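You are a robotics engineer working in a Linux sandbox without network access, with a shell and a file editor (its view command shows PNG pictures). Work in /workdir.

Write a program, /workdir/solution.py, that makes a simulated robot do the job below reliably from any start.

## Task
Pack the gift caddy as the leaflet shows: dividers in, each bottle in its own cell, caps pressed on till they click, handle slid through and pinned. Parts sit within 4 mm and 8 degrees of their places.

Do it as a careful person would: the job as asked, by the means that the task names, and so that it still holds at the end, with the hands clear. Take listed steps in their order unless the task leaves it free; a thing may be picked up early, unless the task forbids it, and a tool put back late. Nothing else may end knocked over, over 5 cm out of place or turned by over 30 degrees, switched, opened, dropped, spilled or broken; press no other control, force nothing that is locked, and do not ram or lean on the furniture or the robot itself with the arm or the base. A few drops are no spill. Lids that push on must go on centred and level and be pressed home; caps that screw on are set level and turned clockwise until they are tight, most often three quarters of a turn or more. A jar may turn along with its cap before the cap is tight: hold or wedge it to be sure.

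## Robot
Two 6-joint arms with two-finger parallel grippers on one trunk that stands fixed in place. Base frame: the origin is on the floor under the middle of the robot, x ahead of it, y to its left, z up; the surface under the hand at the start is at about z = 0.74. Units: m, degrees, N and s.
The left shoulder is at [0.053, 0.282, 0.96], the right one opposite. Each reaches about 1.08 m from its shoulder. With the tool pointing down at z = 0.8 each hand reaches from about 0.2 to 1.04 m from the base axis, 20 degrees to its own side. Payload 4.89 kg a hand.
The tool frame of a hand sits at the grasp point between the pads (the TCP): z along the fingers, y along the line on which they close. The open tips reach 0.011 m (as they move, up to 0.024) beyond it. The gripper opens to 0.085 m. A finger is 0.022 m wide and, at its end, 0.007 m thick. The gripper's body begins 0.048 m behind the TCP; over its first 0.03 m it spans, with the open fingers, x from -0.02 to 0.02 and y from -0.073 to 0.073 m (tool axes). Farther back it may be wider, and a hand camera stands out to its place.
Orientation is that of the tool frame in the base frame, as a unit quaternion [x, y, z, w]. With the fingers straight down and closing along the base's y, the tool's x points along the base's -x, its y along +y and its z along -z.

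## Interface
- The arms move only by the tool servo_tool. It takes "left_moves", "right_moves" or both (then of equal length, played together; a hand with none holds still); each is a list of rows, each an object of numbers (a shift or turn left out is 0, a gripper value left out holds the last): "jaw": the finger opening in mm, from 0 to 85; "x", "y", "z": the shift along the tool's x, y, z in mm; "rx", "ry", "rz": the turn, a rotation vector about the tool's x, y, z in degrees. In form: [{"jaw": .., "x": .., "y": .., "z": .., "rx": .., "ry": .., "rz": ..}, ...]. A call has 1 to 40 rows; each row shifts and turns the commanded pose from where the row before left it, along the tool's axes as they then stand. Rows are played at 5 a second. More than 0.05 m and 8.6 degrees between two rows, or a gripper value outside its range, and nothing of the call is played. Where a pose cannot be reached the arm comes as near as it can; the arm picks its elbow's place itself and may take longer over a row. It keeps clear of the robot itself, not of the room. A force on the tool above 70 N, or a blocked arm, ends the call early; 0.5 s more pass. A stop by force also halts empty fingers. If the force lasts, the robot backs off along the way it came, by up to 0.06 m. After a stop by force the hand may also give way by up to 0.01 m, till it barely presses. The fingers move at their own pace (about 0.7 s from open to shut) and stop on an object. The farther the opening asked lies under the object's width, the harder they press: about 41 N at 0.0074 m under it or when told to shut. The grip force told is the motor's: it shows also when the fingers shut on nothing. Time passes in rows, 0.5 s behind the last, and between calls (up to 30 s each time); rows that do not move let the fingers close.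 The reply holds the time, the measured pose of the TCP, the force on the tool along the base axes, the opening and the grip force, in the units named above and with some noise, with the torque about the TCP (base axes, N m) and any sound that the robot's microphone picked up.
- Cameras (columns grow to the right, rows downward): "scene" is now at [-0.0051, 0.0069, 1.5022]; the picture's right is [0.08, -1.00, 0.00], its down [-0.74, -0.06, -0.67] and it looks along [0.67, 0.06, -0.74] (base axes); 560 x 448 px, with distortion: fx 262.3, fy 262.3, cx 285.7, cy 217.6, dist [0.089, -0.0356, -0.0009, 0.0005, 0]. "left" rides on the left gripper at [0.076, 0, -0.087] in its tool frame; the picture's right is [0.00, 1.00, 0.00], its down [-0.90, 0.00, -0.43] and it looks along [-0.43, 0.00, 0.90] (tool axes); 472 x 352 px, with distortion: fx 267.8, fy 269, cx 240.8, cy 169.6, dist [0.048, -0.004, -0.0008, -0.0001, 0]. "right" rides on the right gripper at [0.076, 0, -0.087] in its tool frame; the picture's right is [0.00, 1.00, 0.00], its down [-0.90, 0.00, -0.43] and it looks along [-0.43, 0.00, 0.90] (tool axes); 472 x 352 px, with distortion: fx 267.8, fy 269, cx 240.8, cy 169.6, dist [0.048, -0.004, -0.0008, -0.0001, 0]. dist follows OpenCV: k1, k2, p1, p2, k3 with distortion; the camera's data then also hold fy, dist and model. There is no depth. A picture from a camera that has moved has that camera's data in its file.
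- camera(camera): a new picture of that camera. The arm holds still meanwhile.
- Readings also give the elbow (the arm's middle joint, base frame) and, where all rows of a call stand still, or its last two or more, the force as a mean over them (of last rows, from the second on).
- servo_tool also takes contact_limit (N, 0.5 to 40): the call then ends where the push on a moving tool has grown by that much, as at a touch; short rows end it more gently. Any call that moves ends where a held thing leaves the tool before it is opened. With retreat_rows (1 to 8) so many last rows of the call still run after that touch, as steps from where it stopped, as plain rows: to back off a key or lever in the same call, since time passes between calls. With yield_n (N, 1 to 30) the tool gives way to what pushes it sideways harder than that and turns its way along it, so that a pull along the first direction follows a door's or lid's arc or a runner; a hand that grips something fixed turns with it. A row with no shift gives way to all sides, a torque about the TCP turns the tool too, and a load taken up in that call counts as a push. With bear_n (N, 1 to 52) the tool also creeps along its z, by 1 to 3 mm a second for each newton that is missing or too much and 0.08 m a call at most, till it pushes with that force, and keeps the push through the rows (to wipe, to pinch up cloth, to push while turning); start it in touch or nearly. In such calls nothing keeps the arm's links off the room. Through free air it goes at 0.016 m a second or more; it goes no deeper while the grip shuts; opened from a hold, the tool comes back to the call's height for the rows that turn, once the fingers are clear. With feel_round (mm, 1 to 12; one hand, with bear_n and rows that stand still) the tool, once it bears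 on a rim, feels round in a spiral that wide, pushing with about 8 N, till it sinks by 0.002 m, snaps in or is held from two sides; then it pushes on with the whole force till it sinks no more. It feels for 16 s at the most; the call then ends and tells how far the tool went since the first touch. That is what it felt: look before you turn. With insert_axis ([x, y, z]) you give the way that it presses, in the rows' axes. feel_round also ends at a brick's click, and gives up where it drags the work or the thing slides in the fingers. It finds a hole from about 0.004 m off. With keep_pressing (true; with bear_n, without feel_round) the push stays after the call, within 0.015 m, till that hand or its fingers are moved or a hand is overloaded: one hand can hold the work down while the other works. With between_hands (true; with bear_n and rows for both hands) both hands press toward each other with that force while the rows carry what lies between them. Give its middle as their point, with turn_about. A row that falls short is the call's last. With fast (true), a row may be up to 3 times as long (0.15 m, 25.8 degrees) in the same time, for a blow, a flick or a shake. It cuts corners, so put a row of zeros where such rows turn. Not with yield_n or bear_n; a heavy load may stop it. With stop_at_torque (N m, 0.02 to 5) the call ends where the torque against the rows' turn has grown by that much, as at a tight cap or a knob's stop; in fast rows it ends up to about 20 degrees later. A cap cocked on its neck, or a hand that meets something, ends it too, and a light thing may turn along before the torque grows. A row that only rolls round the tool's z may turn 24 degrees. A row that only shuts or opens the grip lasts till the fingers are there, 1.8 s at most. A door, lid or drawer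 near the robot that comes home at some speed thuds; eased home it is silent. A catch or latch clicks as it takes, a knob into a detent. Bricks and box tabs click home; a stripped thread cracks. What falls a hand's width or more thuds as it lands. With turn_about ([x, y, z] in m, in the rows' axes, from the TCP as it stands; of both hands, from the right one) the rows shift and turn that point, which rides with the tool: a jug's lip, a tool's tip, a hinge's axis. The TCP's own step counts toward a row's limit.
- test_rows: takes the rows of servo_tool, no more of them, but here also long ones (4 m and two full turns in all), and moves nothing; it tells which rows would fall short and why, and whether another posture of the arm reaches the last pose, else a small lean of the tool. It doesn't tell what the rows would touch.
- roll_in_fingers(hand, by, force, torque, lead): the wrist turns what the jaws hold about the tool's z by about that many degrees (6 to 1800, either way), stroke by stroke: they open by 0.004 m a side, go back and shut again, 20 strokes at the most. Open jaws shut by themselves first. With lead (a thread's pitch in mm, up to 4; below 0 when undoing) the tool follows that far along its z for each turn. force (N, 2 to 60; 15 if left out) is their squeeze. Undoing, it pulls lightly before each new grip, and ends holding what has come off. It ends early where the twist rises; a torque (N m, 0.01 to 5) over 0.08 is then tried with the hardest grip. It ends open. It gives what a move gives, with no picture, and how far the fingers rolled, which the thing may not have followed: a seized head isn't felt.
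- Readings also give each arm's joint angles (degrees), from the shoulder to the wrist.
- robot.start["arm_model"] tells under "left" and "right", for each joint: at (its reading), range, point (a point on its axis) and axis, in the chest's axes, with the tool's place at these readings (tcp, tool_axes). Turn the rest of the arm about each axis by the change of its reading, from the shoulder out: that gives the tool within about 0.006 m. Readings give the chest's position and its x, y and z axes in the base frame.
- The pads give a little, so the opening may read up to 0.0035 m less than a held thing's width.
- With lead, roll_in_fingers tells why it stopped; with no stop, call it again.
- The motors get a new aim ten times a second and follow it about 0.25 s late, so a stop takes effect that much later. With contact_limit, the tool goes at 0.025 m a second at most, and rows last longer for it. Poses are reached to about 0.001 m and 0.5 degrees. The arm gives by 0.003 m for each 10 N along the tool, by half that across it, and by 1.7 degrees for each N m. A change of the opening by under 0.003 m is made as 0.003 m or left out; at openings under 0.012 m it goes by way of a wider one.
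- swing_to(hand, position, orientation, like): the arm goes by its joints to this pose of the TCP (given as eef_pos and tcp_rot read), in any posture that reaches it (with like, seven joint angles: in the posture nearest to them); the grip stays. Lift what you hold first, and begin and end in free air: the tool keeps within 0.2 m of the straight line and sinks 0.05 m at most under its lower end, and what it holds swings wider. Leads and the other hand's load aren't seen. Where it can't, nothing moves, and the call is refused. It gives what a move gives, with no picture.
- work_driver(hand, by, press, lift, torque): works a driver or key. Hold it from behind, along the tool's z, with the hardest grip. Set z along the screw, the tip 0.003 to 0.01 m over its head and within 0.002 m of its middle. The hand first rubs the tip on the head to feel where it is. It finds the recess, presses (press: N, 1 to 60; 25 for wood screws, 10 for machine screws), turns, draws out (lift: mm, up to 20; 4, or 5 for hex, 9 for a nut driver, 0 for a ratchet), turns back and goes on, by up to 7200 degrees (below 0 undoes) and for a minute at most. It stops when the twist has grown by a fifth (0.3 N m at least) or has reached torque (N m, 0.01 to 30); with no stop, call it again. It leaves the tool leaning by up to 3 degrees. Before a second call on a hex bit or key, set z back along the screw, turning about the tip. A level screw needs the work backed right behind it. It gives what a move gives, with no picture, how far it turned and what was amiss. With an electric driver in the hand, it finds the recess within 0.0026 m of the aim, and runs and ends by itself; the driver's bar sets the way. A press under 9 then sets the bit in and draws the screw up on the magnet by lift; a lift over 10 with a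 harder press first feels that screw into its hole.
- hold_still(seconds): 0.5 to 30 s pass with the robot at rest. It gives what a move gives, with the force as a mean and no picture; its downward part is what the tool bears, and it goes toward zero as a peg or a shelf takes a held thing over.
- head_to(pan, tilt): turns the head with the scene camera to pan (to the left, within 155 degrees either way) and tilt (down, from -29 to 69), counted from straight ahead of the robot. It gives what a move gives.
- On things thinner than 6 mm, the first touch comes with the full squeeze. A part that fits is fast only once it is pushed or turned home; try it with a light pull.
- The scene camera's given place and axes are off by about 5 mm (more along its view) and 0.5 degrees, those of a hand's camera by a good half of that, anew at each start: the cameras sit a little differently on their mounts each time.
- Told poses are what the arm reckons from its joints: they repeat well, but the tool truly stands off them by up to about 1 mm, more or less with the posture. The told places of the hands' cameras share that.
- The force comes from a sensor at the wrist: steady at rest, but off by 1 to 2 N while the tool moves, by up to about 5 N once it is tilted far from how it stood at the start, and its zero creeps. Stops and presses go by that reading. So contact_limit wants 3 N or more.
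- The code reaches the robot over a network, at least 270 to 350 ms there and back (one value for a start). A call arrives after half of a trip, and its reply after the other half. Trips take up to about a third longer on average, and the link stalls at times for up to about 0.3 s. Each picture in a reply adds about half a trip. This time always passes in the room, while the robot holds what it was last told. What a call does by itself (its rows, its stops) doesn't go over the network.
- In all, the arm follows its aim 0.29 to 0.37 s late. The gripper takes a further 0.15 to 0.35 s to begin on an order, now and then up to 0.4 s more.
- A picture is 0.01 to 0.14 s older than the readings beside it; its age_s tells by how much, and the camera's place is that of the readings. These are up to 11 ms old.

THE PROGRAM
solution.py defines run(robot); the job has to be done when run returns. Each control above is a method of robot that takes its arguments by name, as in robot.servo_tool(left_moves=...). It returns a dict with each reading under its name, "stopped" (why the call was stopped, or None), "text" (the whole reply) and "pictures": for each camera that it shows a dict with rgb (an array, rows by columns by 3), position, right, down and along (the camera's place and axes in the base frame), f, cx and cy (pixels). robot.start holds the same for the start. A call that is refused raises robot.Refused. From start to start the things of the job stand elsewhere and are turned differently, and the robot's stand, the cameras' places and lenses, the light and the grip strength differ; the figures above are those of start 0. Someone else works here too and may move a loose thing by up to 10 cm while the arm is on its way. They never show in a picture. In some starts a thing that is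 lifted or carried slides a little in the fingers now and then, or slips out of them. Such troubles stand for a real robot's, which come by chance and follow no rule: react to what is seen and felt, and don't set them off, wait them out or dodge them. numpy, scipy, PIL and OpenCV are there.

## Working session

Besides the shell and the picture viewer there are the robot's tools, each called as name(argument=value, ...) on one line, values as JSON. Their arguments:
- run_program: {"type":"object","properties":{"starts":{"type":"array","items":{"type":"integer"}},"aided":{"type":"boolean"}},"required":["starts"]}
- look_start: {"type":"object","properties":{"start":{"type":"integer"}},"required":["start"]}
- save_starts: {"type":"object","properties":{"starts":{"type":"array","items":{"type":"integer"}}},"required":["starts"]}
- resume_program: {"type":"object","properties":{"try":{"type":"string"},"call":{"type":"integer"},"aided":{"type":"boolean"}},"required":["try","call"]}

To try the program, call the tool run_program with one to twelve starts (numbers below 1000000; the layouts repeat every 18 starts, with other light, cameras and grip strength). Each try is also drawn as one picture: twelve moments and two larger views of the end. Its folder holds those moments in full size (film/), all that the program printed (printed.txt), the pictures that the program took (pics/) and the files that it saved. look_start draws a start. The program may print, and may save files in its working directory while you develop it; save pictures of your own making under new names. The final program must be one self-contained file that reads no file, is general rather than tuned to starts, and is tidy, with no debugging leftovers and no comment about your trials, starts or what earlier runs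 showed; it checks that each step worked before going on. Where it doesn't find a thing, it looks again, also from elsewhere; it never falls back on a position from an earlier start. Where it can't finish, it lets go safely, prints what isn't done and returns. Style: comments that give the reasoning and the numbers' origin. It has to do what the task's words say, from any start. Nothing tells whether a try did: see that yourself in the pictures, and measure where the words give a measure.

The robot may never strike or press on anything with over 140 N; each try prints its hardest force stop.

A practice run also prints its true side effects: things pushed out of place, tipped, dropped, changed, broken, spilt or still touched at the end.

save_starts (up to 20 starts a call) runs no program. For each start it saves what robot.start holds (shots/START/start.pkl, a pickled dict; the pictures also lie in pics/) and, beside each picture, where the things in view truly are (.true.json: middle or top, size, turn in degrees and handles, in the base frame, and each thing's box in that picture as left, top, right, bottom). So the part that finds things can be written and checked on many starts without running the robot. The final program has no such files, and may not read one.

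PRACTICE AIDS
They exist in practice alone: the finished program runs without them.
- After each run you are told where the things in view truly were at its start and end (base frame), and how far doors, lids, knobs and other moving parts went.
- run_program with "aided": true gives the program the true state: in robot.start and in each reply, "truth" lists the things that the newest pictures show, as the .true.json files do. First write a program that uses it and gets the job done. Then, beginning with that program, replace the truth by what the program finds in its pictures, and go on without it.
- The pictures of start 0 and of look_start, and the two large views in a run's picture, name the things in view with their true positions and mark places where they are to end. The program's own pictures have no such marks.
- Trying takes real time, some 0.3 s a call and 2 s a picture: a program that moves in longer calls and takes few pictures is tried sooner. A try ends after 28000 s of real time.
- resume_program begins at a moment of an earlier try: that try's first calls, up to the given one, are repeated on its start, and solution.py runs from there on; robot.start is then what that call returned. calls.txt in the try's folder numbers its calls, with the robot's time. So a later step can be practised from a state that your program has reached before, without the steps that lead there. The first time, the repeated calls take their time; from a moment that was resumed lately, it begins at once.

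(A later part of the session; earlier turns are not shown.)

```bash
cd /workdir && ls && wc -l src/*.py
```

```text
cases
dev
pics
runs
shots
solution.py
src
src_011
src_015
src_018
src_019
src_022
start0
summary.py
    97 src/10_geometry.py
   106 src/20_arm.py
   173 src/25_shapes.py
   264 src/30_camera.py
   107 src/40_survey.py
   100 src/50_hands.py
   232 src/55_parts.py
   226 src/60_scene.py
   167 src/70_workshop.py
   149 src/75_planner.py
   453 src/80_job.py
  2074 total
```

```bash
cd /workdir && cat src/10_geometry.py src/20_arm.py
```

```text
import contextlib
import dataclasses
import functools
import itertools
import math

import cv2
import numpy as np
from scipy import ndimage
from scipy.linalg import block_diag
from scipy.optimize import linear_sum_assignment
from scipy.spatial import ConvexHull
from scipy.spatial.distance import cdist
from scipy.spatial.transform import Rotation

# ---------------------------------------------------------------------------
# Frames.  Lengths are in mm and angles in degrees throughout; a pose is a
# 4 x 4 matrix.
# ---------------------------------------------------------------------------

TABLE = 740.0  # height of the table top, from the robot's data sheet


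def shift(x=0.0, y=0.0, z=0.0):
    pose = np.eye(4)
    pose[:3, 3] = x, y, z
    return pose


def turn(x=0.0, y=0.0, z=0.0):
    """The pose that turns by this rotation vector."""
    pose = np.eye(4)
    pose[:3, :3] = cv2.Rodrigues(np.radians([x, y, z], dtype=float))[0]
    return pose


def nudge(six):
    """The pose of a shift (first three numbers) and a turn (last three)."""
    return shift(*six[:3]) @ turn(*six[3:])


def inverse(pose):
    return np.linalg.inv(pose)


def place(pose, points):
    return np.asarray(points, float) @ pose[:3, :3].T + pose[:3, 3]


def rotvec(pose):
    return Rotation.from_matrix(pose[:3, :3]).as_rotvec(degrees=True)


def gap(a, b):
    """How far two poses lie apart: (distance, angle)."""
    step = inverse(a) @ b
    return np.linalg.norm(step[:3, 3]), np.linalg.norm(rotvec(step))


def heading(pose):
    return math.degrees(math.atan2(pose[1, 0], pose[0, 0]))


def wrap(angle):
    return (angle + 180.0) % 360.0 - 180.0


def unit(vectors):
    return vectors / np.maximum(np.linalg.norm(vectors, axis=-1, keepdims=True), 1e-9)


def on_table(x, y, yaw=0.0, height=0.0):
    return shift(x, y, TABLE + height) @ turn(z=yaw)


def raised(pose, height):
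    return shift(z=height) @ pose


def pointing_down(yaw=0.0, lean=0.0):
    """Tool attitude: fingers down, the camera on the side opposite to `yaw`.

    A positive lean swings the hand about its closing line so that the camera
    rises and comes over the fingertips.
    """
    return turn(z=yaw) @ turn(y=180.0 + lean)


def mean_pose(poses):
    pose = shift(*np.mean(poses, axis=0)[:3, 3])
    pose[:3, :3] = Rotation.from_matrix(np.array(poses)[:, :3, :3]).mean().as_matrix()
    return pose


class Failed(Exception):
    """A step that did not work; the text says which and why."""


# ---------------------------------------------------------------------------
# The arms
# ---------------------------------------------------------------------------

class Kinematics:
    """Reach of one arm, from the joint axes that the robot tells at the start."""

    def __init__(self, start, name):
        model = start["arm_model"][name]
        chest = shift(*np.multiply(start["chest position"], 1000.0))
        chest[:3, :3] = np.transpose(start["chest axes"])
        # One of the seven listed joints is a placeholder without an axis.
        self.used = [i for i, axis in enumerate(model["axis"]) if any(axis)]
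        self.zero = np.array(model["at"])[self.used]
        self.axes = unit(np.array(model["axis"])[self.used]) @ chest[:3, :3].T
        self.points = place(chest, np.array(model["point"])[self.used] * 1000.0)
        tool = shift(*np.multiply(model["tcp"], 1000.0))
        tool[:3, :3] = Rotation.from_matrix(np.transpose(model["tool_axes"])).as_matrix()
        self.tool = chest @ tool
        self.low, self.high = np.array(model["range"])[self.used].T
        # Stay clear of the stretched elbow and of the straight wrist, where a
        # small move of the tool needs a large one of the joints.
        self.low[2] = 8.0
        self.low[4], self.high[4] = 15.0, 165.0

    def forward(self, joints):
        pose, axes, points = np.eye(4), [], []
        for axis, point, angle in zip(self.axes, self.points, joints - self.zero):
            axes.append(pose[:3, :3] @ axis)
            points.append(place(pose, point))
            step = turn(*(axis * angle))
            step[:3, 3] = point - step[:3, :3] @ point
            pose = pose @ step
        return pose @ self.tool, np.array(axes), np.array(points)

    def solve(self, goal, joints):
        """Joint angles near `joints` that put the tool at `goal`, or None."""
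        joints = np.array(joints, float)
        for _ in range(30):
            pose, axes, points = self.forward(joints)
            # A turn counts as the way that it moves a point 200 mm off.
            spin = cv2.Rodrigues(goal[:3, :3] @ pose[:3, :3].T)[0].ravel()
            error = np.r_[goal[:3, 3] - pose[:3, 3], 200.0 * spin]
            if np.linalg.norm(error) < 0.5:
                return joints
            jacobian = np.r_[np.cross(axes, pose[:3, 3] - points).T, 200.0 * axes.T]
            step = np.linalg.solve(jacobian.T @ jacobian + 25.0 * np.eye(6), jacobian.T @ error)
            joints += np.degrees(step) * min(1.0, 0.5 / np.abs(step).max())
            joints[2] = max(joints[2], 2.0)
        return None

    def posture(self, goal):
        """Joint angles for the tool at `goal`, elbow up as at the start, or None."""
        roll = swing_and_roll(self.tool, goal)[1]
        joints = self.solve(goal @ turn(z=-roll), self.zero)
        if joints is not None:
            joints[5] = wrap(joints[5] + roll * np.sign(self.axes[5] @ self.tool[:3, 2]))
        return joints

    def margin(self, joints):
        """Degrees to the nearest joint limit (below 0: out of reach)."""
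        return -90.0 if joints is None else min((joints - self.low).min(), (self.high - joints).min())

    def spine(self, joints):
        """Points along the middle of the arm, the wrist's eight last, and then of the hand."""
        tool, axes, points = self.forward(joints)
        # The upper arm runs beside the forearm's plane.
        elbow = points[2] + axes[1] * ((points[1] - points[2]) @ axes[1])
        # The wrist's last two axes meet 238 mm behind the TCP.
        corner, flange, tip = place(tool, [(0, 0, -238), (0, 0, -180), (0, 0, 0)])
        links = [np.linspace(a, b, count) for a, b, count in (
            (points[1], elbow, 8), (points[2], points[3], 8), (points[3], points[4], 4), (points[4], corner, 4))]
        return np.concatenate(links), np.linspace(flange, tip, 5)


def swing_and_roll(a, b):
    """Split the turn from a to b: a swing of the z axis, and a roll about it."""
    cross = np.cross(a[:3, 2], b[:3, 2])
    swing = unit(cross) * math.degrees(math.atan2(np.linalg.norm(cross), a[:3, 2] @ b[:3, 2]))
    return swing, heading(inverse(turn(*swing) @ a) @ b)


def line(a, b, step, long_way=False):
    """Poses from a straight to b, `step` apart (a degree counts 4 mm), slower at both ends."""
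    swing, roll = swing_and_roll(a, b)
    if long_way:
        roll -= math.copysign(360.0, roll)
    way = b[:3, 3] - a[:3, 3]
    length = max(np.linalg.norm(way), 4.0 * math.hypot(np.linalg.norm(swing), roll))
    count = max(math.ceil(length / step), 1)
    shares = np.minimum((np.arange(count + 1) + 0.5) / count, 1.0)
    return [shift(*(a[:3, 3] + share * way)) @ turn(*(swing * share)) @ shift(*-a[:3, 3]) @ a
            @ turn(z=roll * share) for share in shares]


def rows_through(start, poses):
    """Rows of servo_tool that lead from `start` through these poses."""
    rows = []
    for pose in poses:
        step = inverse(start) @ pose
        values = np.r_[step[:3, 3], rotvec(step)]
        rows.append(dict(zip(("x", "y", "z", "rx", "ry", "rz"), map(float, values))))
        start = pose
    return rows
```

```bash
cd /workdir && cat src/25_shapes.py src/30_camera.py
```

```text
# ---------------------------------------------------------------------------
# Shapes.  The sizes were measured on close-up pictures of the parts.
# ---------------------------------------------------------------------------

class Shape:
    """A body made of convex solids, each given by its corners."""

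    def __init__(self, *solids, spacing=2.0, opacity=1.0):
        self.solids = [np.array(corners, float) for corners in solids]
        self.hulls = [ConvexHull(corners) for corners in self.solids]
        self.planes = [np.unique(hull.equations.round(6), axis=0) for hull in self.hulls]
        self.corners = np.concatenate(self.solids + [np.zeros((0, 3))])
        self.spacing, self.opacity = spacing, opacity

    def distance(self, points, skip=None):
        """How far points lie outside the body (a little too short near its corners)."""
        return np.min([(points @ planes[:, :3].T + planes[:, 3]).max(1)
                       for k, planes in enumerate(self.planes) if k != skip]
                      + [np.full(len(points), np.inf)], axis=0)

    def hides(self, eye, points, margin):
        """Which points lie behind the body, grown by `margin`, as seen from `eye`."""
        hidden = np.zeros(len(points), bool)
        for planes in self.planes:
            height = planes[:, :3] @ eye + planes[:, 3] - margin
            slope = (points - eye) @ planes[:, :3].T
            crossing = -height / np.where(slope == 0.0, 1e-9, slope)
            enters = np.where(slope < 0.0, crossing, 0.0).max(1)
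            leaves = np.where(slope >= 0.0, crossing, 1.0).min(1)
            hidden |= np.maximum(enters, 0.0) < np.minimum(leaves, 1.0)
        return hidden

    def bounds(self):
        """The corners of the box round it, the lowest first and the highest last."""
        return np.array(box(*zip(self.corners.min(0), self.corners.max(0))))

    def edges(self):
        """Points along the edges: place, direction and the two faces' normals."""
        found = []
        for k, hull in enumerate(self.hulls):
            rows = []
            for face, (corners, neighbours) in enumerate(zip(hull.simplices, hull.neighbors)):
                for corner, other in enumerate(neighbours):
                    first, second = hull.equations[[face, other], :3]
                    if other > face and first @ second < 1.0 - 1e-6:
                        a, b = hull.points[np.delete(corners, corner)]
                        count = math.ceil(np.linalg.norm(b - a) / self.spacing)
                        rows += [(a + (b - a) * (i + 0.5) / count, unit(b - a), first, second)
                                 for i in range(count)]
            rows = np.array(rows)
            # Where two solids join there is no edge to be seen.
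            found.append(rows[self.distance(rows[:, 0], skip=k) > 0.2])
        return np.concatenate(found)

    def skin(self):
        """Points some 6 mm apart on the body, for measuring clearance."""
        points = np.r_[self.corners, self.edges[:, 0]]
        low, high = points.min(0), points.max(0)
        grid = np.stack(np.meshgrid(*[np.linspace(a, b, int((b - a) / 8.0) + 2)
                                      for a, b in zip(low, high)]), -1).reshape(-1, 3)
        points = np.r_[points, grid[np.abs(self.distance(grid) + 2.0) < 2.1]]
        return points[np.unique(np.round(points / 6.0), axis=0, return_index=True)[1]]


def apart(first, second):
    """The gap between two bodies, each a (shape, pose)."""
    return first[0].distance(place(inverse(first[1]) @ second[1], second[0].skin)).min()


def box(xs, ys, zs):
    return list(itertools.product(xs, ys, zs))


def slab(outline, axis, span):
    """A flat outline, drawn out along `axis` (0, 1 or 2) over `span`."""
    return [np.insert(np.array(corner, float), axis, end) for corner in outline for end in span]


def lathe(*profile, sides=48):
    """A round solid about z through these (radius, z) pairs."""
    angles = np.linspace(0.0, 2.0 * np.pi, sides, endpoint=False)
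    return [(r * np.cos(a), r * np.sin(a), z) for r, z in profile for a in angles]


def mirrored(outline):
    return [(side * u, v) for u, v in outline for side in (-1, 1)]


# The caddy stands on its origin, with the gables along x and the label on -y.
FLOOR, RIM, GABLE_IN, GABLE_OUT, GABLE_TOP, HOLE = 8.0, 58.0, 68.0, 78.0, 170.0, 152.0
CADDY = Shape(
    box((-68, 68), (-44.5, 44.5), (0, FLOOR)),
    *[box((-68, 68), (side * 44.5, side * 50.5), (0, RIM)) for side in (-1, 1)],
    *[slab(outline, 0, (end * GABLE_IN, end * GABLE_OUT)) for end in (-1, 1) for outline in (
        mirrored([(50.5, 0), (50.5, 66), (20, 143.4)]),
        itertools.product((8.6, 20), (143.4, 160.6)),
        itertools.product((-8.6, -20), (143.4, 160.6)),
        mirrored([(20, 160.6), (20, 162), (17.5, 167), (12, GABLE_TOP)]))],
    spacing=3.0)

# Dividers stand on their origin and run along x.
DIVIDER_HEIGHT = 50.0
LONG_DIVIDER = Shape(
    box((-67, 67), (-2, 2), (0, 25)),
    *[box(xs, (-2, 2), (25, DIVIDER_HEIGHT)) for xs in ((-67, -25.5), (-20.5, 20.5), (25.5, 67))],
    spacing=1.5)
SHORT_DIVIDER = Shape(
    box((-44, 44), (-2, 2), (25, DIVIDER_HEIGHT)),
    *[box(xs, (-2, 2), (0, 25)) for xs in ((-44, -2.5), (2.5, 44))],
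    spacing=1.5)

# The rack lies along x; its dividers stand 35 mm apart, the long one on +y.
RACK = Shape(box((-100, 100), (-58, 58), (0, 20)), spacing=4.0)

BOTTLE_HEIGHT = 124.0
# The foot is clear glass and hardly shows; the rims of the label and the foil do.
BOTTLE = Shape(lathe((17, 0), (19.6, 11), (19.6, 76), (9, 100)), lathe((20, 11), (20, 72.5)),
               lathe((8.8, 100), (8.8, 119)), lathe((9.1, 119), (9.1, 121.8), (7.8, BOTTLE_HEIGHT)),
               opacity=0.6)
CAP_HEIGHT = 20.0
CAP = Shape(lathe((12.5, 0), (12.5, CAP_HEIGHT)), spacing=1.5)

# The handle's origin is its middle; its tip points along +x.
HANDLE = Shape(box((-100, -77), (-16, 16), (-8, 8)),
               box((-77, 92.5), (-8, 8), (-8, 8)) + box((100,), (-5, 5), (-5, 5)))
PIN_HOLE = 84.5

# The pin's origin is its middle; its tip points along +x.
PIN = Shape(*[place(turn(y=90.0), lathe(*profile, sides=32)) for profile in (
    ((9, -26), (9, -11)), ((5, -11), (5, 4)), ((3, 4), (3, 22), (1.2, 26)))], spacing=1.0)


def reach_of_tips(jaw):
    """How far the fingertips reach past the TCP: 11 mm open, on 57 mm long links."""
    return 11.0 + math.sqrt(57.0 ** 2 - (jaw / 2 - 5.0) ** 2) - math.sqrt(57.0 ** 2 - 37.5 ** 2)


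def pad(jaw, side):
    tip = reach_of_tips(jaw)
    corner = [(7.5 + 3.5 * math.cos(a), tip - 3.5 + 3.5 * math.sin(a)) for a in np.linspace(0, np.pi / 2, 4)]
    return slab(mirrored(corner + [(11, tip - 37.5)]), 1, (side * jaw / 2, side * (jaw / 2 + 7.0)))


@functools.lru_cache(maxsize=None)
def finger_shape(jaw):
    """The moving parts of a hand at this opening, in its tool frame."""
    half, tip = jaw / 2.0, reach_of_tips(jaw)
    knuckle = 63.0 + min(jaw, 60.0) / 6.0
    solids = []
    for side in (-1, 1):
        link = [(half, tip - 38), (half + 15, tip - 38), (half + 33, tip - 46),
                (knuckle, -62), (knuckle, -80), (8, -85)]
        solids += [pad(jaw, side),
                   box((-8, 8), (side * (half + 7), side * (half + 13.5)), (tip - 38, tip - 6)),
                   [(x, side * y, z) for y, z in link for x in np.array([-1, 1]) * (14 if z > -40 else 19.5)]]
    return Shape(*solids, spacing=6.0)


@functools.lru_cache(maxsize=None)
def hand_shape(jaw):
    """A whole hand: fingers, palm, wrist, camera, its bracket and the box opposite."""
    return Shape(*finger_shape(jaw).solids,
                 slab(mirrored([(12, -48), (42, -82), (38, -105)]), 0, (-19.5, 19.5)),
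                 lathe((38, -100), (38, -195), sides=12),
                 lathe((58, -195), (58, -300), sides=12),
                 slab([(62, -94), (82, -84), (100, -102), (78, -120)], 1, (-16, 16)),
                 slab([(36, -112), (36, -130), (72, -104), (72, -116)], 1, (-8, 8)),
                 box((-57, -28), (-18, 18), (-125, -83)), spacing=6.0)


# ---------------------------------------------------------------------------
# Pictures
# ---------------------------------------------------------------------------

TABLE_COLOUR = np.array([120.0, 142.0, 160.0])  # the table's blue under neutral light
GAMMA = 2.2


def ramp(values, zero, one):
    return np.clip((values - zero) / (one - zero), 0.0, 1.0)


def sample(image, pixels):
    """Values of an image at these pixels, which may have any leading shape."""
    flat = pixels.reshape(-1, 2).astype(np.float32)
    padded = np.resize(flat, (-(-len(flat) // 1024), 1024, 2))
    values = cv2.remap(image, padded, None, cv2.INTER_LINEAR, borderMode=cv2.BORDER_REPLICATE)
    return values.reshape(-1, *image.shape[2:])[:len(flat)].reshape(pixels.shape[:-1] + image.shape[2:])


def told_pose(picture):
    pose = shift(*np.multiply(picture["position"], 1000.0))
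    axes = np.transpose([picture["right"], picture["down"], picture["along"]])
    pose[:3, :3] = Rotation.from_matrix(axes).as_matrix()
    return pose


class View:
    """One picture, taken from `pose`.  `hands` lists the (shape, pose) of the hands."""

    def __init__(self, picture, pose, gains=(1.0, 1.0, 1.0), hands=()):
        self.rgb = picture["rgb"]
        self.colour = (self.rgb * np.array(gains)).astype(np.float32)
        self.light = (self.colour / 255.0) ** GAMMA
        self.pose = pose
        self.hands = list(hands)
        self.matrix = np.array([[picture["f"], 0.0, picture["cx"]],
                                [0.0, picture.get("fy", picture["f"]), picture["cy"]],
                                [0.0, 0.0, 1.0]])
        self.dist = np.array(picture.get("dist", np.zeros(5)), float)

    @property
    def eye(self):
        return self.pose[:3, 3]

    def project(self, points):
        """Pixels of base-frame points; those behind the camera go far outside."""
        local = (np.asarray(points, float) - self.eye) @ self.pose[:3, :3]
        depth = np.maximum(local[..., 2], 1.0)
        x, y = local[..., 0] / depth, local[..., 1] / depth
        k1, k2, p1, p2, k3 = self.dist
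        r2 = np.minimum(x * x + y * y, 2.0)
        gain = 1.0 + r2 * (k1 + r2 * (k2 + r2 * k3))
        u = x * gain + 2 * p1 * x * y + p2 * (r2 + 2 * x * x)
        v = y * gain + 2 * p2 * x * y + p1 * (r2 + 2 * y * y)
        pixels = np.stack([u, v], -1) * self.matrix[[0, 1], [0, 1]] + self.matrix[:2, 2]
        return np.where(local[..., 2:] > 1.0, np.clip(pixels, -2e3, 2e3), -2e3)

    def covers(self, pixels, border=3.0):
        size = np.array(self.rgb.shape[1::-1]) - 1.0
        return ((pixels > border) & (pixels < size - border)).all(-1)

    def sees(self, points, others=()):
        """Which points are in the picture and not behind a hand or one of `others`."""
        seen = self.covers(self.project(points))
        for shape, pose in self.hands + list(others):
            back = inverse(pose)
            seen[seen] = ~shape.hides(place(back, self.eye), place(back, points[seen]), 1.0)
        return seen

    def table(self):
        """For each pixel, from 0 to 1, how much it looks like the table, lit or shaded."""
        logs = np.log((cv2.GaussianBlur(self.colour, (0, 0), 0.7) + 2.0) / TABLE_COLOUR)
        red, green, blue = np.moveaxis(logs, -1, 0)
        # The bare table stays within -0.1 and +0.15 of its mean blueness; white
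        # paper lies at -0.29 and the vinegar's blue label beyond +0.8.
        return (ramp(blue - red, -0.21, -0.13) * ramp(blue - red, 0.55, 0.35)
                * ramp(np.abs(green - (red + blue) / 2), 0.14, 0.08)
                * ramp(green, -1.15, -0.85)).astype(np.float32)

    def clear(self):
        """1 for each pixel that no hand covers, else 0."""
        mask = np.ones(self.rgb.shape[:2], np.float32)
        for shape, pose in self.hands:
            for corners in shape.solids:
                pixels = self.project(place(pose, corners))
                pixels = pixels[np.abs(pixels).max(1) < 2e3]
                if len(pixels) > 2 and self.covers(pixels, -60.0).any():
                    cv2.fillConvexPoly(mask, cv2.convexHull(np.rint(pixels).astype(np.int32)), 0.0)
        return cv2.erode(mask, np.ones((5, 5)))


def white_balance(views):
    """Gains for red, green and blue that give the table its known colour."""
    spots = np.array(box(range(550, 900, 10), range(-300, 500, 10), (TABLE,)))
    colours = []
    for view in views:
        pixels = view.project(spots)
        colours.append(sample(view.rgb, pixels[view.covers(pixels)]))
    colours = np.concatenate(colours).astype(float)
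    colours = colours[colours.sum(1) > 200.0]
    # The table is the bluest thing that covers much of this patch.
    blueness = colours[:, 2] / (colours[:, 0] + 1.0)
    return TABLE_COLOUR / np.median(colours[blueness > 0.85 * np.percentile(blueness, 75)], axis=0)


class Outline:
    """The edges of a shape that a view should show, and the picture across them."""

    STEP = 0.25  # pixels between the samples across an edge

    def __init__(self, shape, pose, view, others, reach, moves):
        points, along, first, second = np.moveaxis(shape.edges, 1, 0)
        eye = place(inverse(pose), view.eye)
        sight = unit(eye - points)
        facing = np.array([(first * sight).sum(1), (second * sight).sum(1)])
        rim = (facing.min(0) <= 0.0) & (facing.max(0) > 0.0)
        crease = (facing.min(0) > 0.1) & ((first * second).sum(1) < 0.6)
        keep = np.flatnonzero(rim | crease)
        keep = keep[~shape.hides(eye, points[keep] + 0.5 * sight[keep], -0.05)]
        keep = keep[view.sees(place(pose, points[keep]), others)]
        self.view, self.points, self.rim = view, points[keep], rim[keep]
        self.pixels = view.project(place(pose, self.points))
        tangent = unit(view.project(place(pose, self.points + 0.1 * along[keep])) - self.pixels)
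        outward = view.project(place(pose, self.points + 0.1 * (first + second)[keep])) - self.pixels
        self.normal = tangent[:, ::-1] * (1.0, -1.0)
        self.normal *= np.where((self.normal * outward).sum(1) < 0.0, -1.0, 1.0)[:, None]
        # Pixels that each edge point goes outward with each of the small `moves`.
        self.slopes = np.transpose([self.moved(pose @ move) for move in moves])
        if len(keep):
            self._read(tangent, reach, shape.opacity)

    def moved(self, pose):
        return ((self.view.project(place(pose, self.points)) - self.pixels) * self.normal).sum(1)

    def _read(self, tangent, reach, opacity):
        self.offsets = np.arange(-reach, reach + self.STEP / 2, self.STEP)
        across = self.pixels[:, None] + self.offsets[:, None] * self.normal[:, None]
        # The lens blurs light, not pixel values: in light an edge is steepest
        # at its true place, however soft the picture is.
        light = np.mean([sample(self.view.light, across + side * tangent[:, None])
                         for side in (-0.8, 0.0, 0.8)], axis=0)
        change = ndimage.gaussian_filter1d(light, 0.7 / self.STEP, axis=1, order=1, mode="nearest")
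        self.contrast = np.linalg.norm(change, axis=2) / self.STEP
        levels = 255.0 * self.contrast / (GAMMA * (light.mean(2) + 0.003) ** (1.0 - 1.0 / GAMMA))
        # No part has the table's colour, so it can only lie outside a rim, or behind glass.
        inside = opacity * sample(self.view.table, across - 2.0 * self.normal[:, None])
        outside = opacity * sample(self.view.table, across + 2.0 * self.normal[:, None])
        fits = (1.0 - inside) * np.where(self.rim[:, None], 0.7 + 0.3 * outside, 0.7 * (1.0 - outside))
        middle = self.contrast[:, 1:-1]
        peak = np.pad((middle > self.contrast[:, :-2]) & (middle >= self.contrast[:, 2:]), ((0, 0), (1, 1)))
        # Grain and wood figure change by up to 3 levels a pixel, edges by 8 and more.
        self.strength = peak * fits * ramp(levels, 2.0, 12.0)

    def nearest(self, expected, within):
        """Where the picture's best edge near `expected` lies, and how sure it is."""
        score = self.strength * np.exp(-0.5 * ((self.offsets - expected[:, None]) / within) ** 2)
        rows, best = np.arange(len(score)), np.clip(score.argmax(1), 1, len(self.offsets) - 2)
        a, b, c = (self.contrast[rows, best + k] for k in (-1, 0, 1))
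        vertex = np.clip(0.5 * (a - c) / np.minimum(a - 2.0 * b + c, -1e-6), -0.5, 0.5)
        return self.offsets[best] + vertex * self.STEP, self.strength[rows, best]


class Fit:
    """A shape laid onto its edges in one or more views.

    `slack` tells how far it may be shifted along and turned about each of its own
    axes, or those of `frame` (0: not at all).  `share` is the part of the expected
    edges that were found, `count` their number, `spread` the doubt that remains.
    """

    def __init__(self, shape, pose, views, slack, others=(), frame=None):
        frame = np.eye(4) if frame is None else inverse(pose) @ frame
        back = inverse(frame)
        self.pose, self.share, self.count = pose, 0.0, 0
        self.slack = np.array(slack, float)
        self.spread = self.slack.copy()
        moves = [frame @ nudge(step) @ back for step in 0.001 * np.diag(self.slack)]
        for searching in (True, False, False):
            outlines = [Outline(shape, self.pose, view, others, 40.0 if searching else 5.0, moves)
                        for view in views]
            self.outlines = [outline for outline in outlines if len(outline.points)]
            self.expected = sum(len(outline.points) for outline in self.outlines)
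            if self.expected < 12:
                self.share, self.count = 0.0, 0
                return
            for outline in self.outlines:
                outline.slopes *= 1000.0
            slopes = np.concatenate([outline.slopes for outline in self.outlines])
            gone = back @ inverse(pose) @ self.pose @ frame
            step = self._search(slopes) if searching else self._refine(slopes, gone)
            self.pose = self.pose @ frame @ nudge(step * self.slack) @ back

    def _search(self, slopes):
        """Try poses all over the slack, then ever closer round the best one."""
        strength = np.concatenate([outline.strength for outline in self.outlines])
        some = np.linspace(0, len(slopes) - 1, min(len(slopes), 400)).astype(int)
        slopes, strength = slopes[some], strength[some]
        free = np.count_nonzero(self.slack)
        trials = np.random.default_rng(0).uniform(-1.0, 1.0, (2500, 6)) * (self.slack > 0)
        best, span, middle = np.zeros(6), 1.0, strength.shape[1] // 2
        for _ in range(4):
            pitch = span * np.sqrt((slopes ** 2).sum(1).mean()) / len(trials) ** (1.0 / free)
            width = max(0.7, pitch) / Outline.STEP
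            soft = ndimage.gaussian_filter1d(strength, width, axis=1, mode="constant") * width * 2.5
            steps = np.clip(np.r_[[best], best + span * trials], -1.0, 1.0)
            columns = np.clip(np.rint(steps @ slopes.T / Outline.STEP).astype(int) + middle, 0, 2 * middle)
            best = steps[np.minimum(soft, 1.0)[np.arange(len(some)), columns].sum(1).argmax()]
            span *= 0.45
        return best

    def _refine(self, slopes, gone):
        """Least squares on the nearest edges; stray ones lose their weight."""
        # Glare makes a thing look up to 0.4 pixels thicker or thinner all round.
        # Each view gets an unknown for that, or it would be read as distance.
        slopes = np.c_[slopes, block_diag(*[0.4 * outline.rim[:, None] for outline in self.outlines])]
        step, prior = np.zeros((2, slopes.shape[1]))
        prior[:6] = np.r_[gone[:3, 3], rotvec(gone)] / np.maximum(self.slack, 1e-9) * (self.slack > 0)
        ends = np.cumsum([len(outline.points) for outline in self.outlines])
        for within in (1.5, 1.0, 0.7, 0.7):
            found, sure = np.concatenate([outline.nearest(expected, within) for outline, expected
                                          in zip(self.outlines, np.split(slopes @ step, ends))], axis=1)
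            miss = found - slopes @ step
            weight = sure * np.maximum(1.0 - (miss / (2.0 * within)) ** 2, 0.0) ** 2
            # What the picture leaves open stays near the first guess.
            normal = slopes.T @ (weight[:, None] * slopes) + np.eye(len(step))
            step = np.linalg.solve(normal, slopes.T @ (weight * found) - prior)
        self.hits = (np.abs(found - slopes @ step) < 1.0) & (sure > 0.1)
        self.share, self.count = self.hits.mean(), int(self.hits.sum())
        self.spread = np.sqrt(np.diag(np.linalg.inv(normal)))[:6] * self.slack
        return step[:6]


def find_mount(pictures, told):
    """Where a hand camera truly sits in its tool frame, from pictures with the jaws open.

    The told place is some millimetres off.  The fingers are the one thing that
    stands still in these pictures, so their mean shows them on a smooth ground.
    """
    edges = []
    for side in (-1, 1):
        for a, b in (((-10.75, 42.55, -23), (-10.75, 42.55, 5)),    # the rubber's far edge
                     ((-7, 42.55, 11), (6.5, 42.55, 11)),           # its tip
                     ((11, 44.3, -25), (11, 44.3, 5)),              # between rubber and grey plate
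                     ((11, 49.3, -25), (11, 49.3, -4)),             # the plate's back
                     ((11, 44.8, -26.2), (11, 48.6, -26.2))):       # and its root
            a, b = np.multiply((a, b), (1, side, 1))
            edges += [(point, unit(b - a), (0.6, 0, -0.8), (-0.6, 0, 0.8))
                      for point in np.linspace(a, b, int(np.linalg.norm(b - a)) + 2)]
    marks = Shape()
    marks.edges = np.array(edges)
    view = View(dict(pictures[0], rgb=np.mean([picture["rgb"] for picture in pictures], axis=0)), told)
    view.table = np.zeros(view.rgb.shape[:2], np.float32)
    # The long edges fit anywhere along the fingers, so the search begins at several places there.
    # A wide search may settle a few pixels beside the edges; a narrow one sets that right.
    fits = [Fit(marks, shift(z=z), [view], (11, 11, 5, 1, 1, 1)) for z in range(-15, 16, 3)]
    fit = max((Fit(marks, rough.pose, [view], (3, 3, 3, 1, 1, 1)) for rough in fits), key=lambda fit: fit.share)
    if fit.share < 0.8:
        raise Failed("a hand camera does not see its own fingers")
    return inverse(fit.pose) @ told
```

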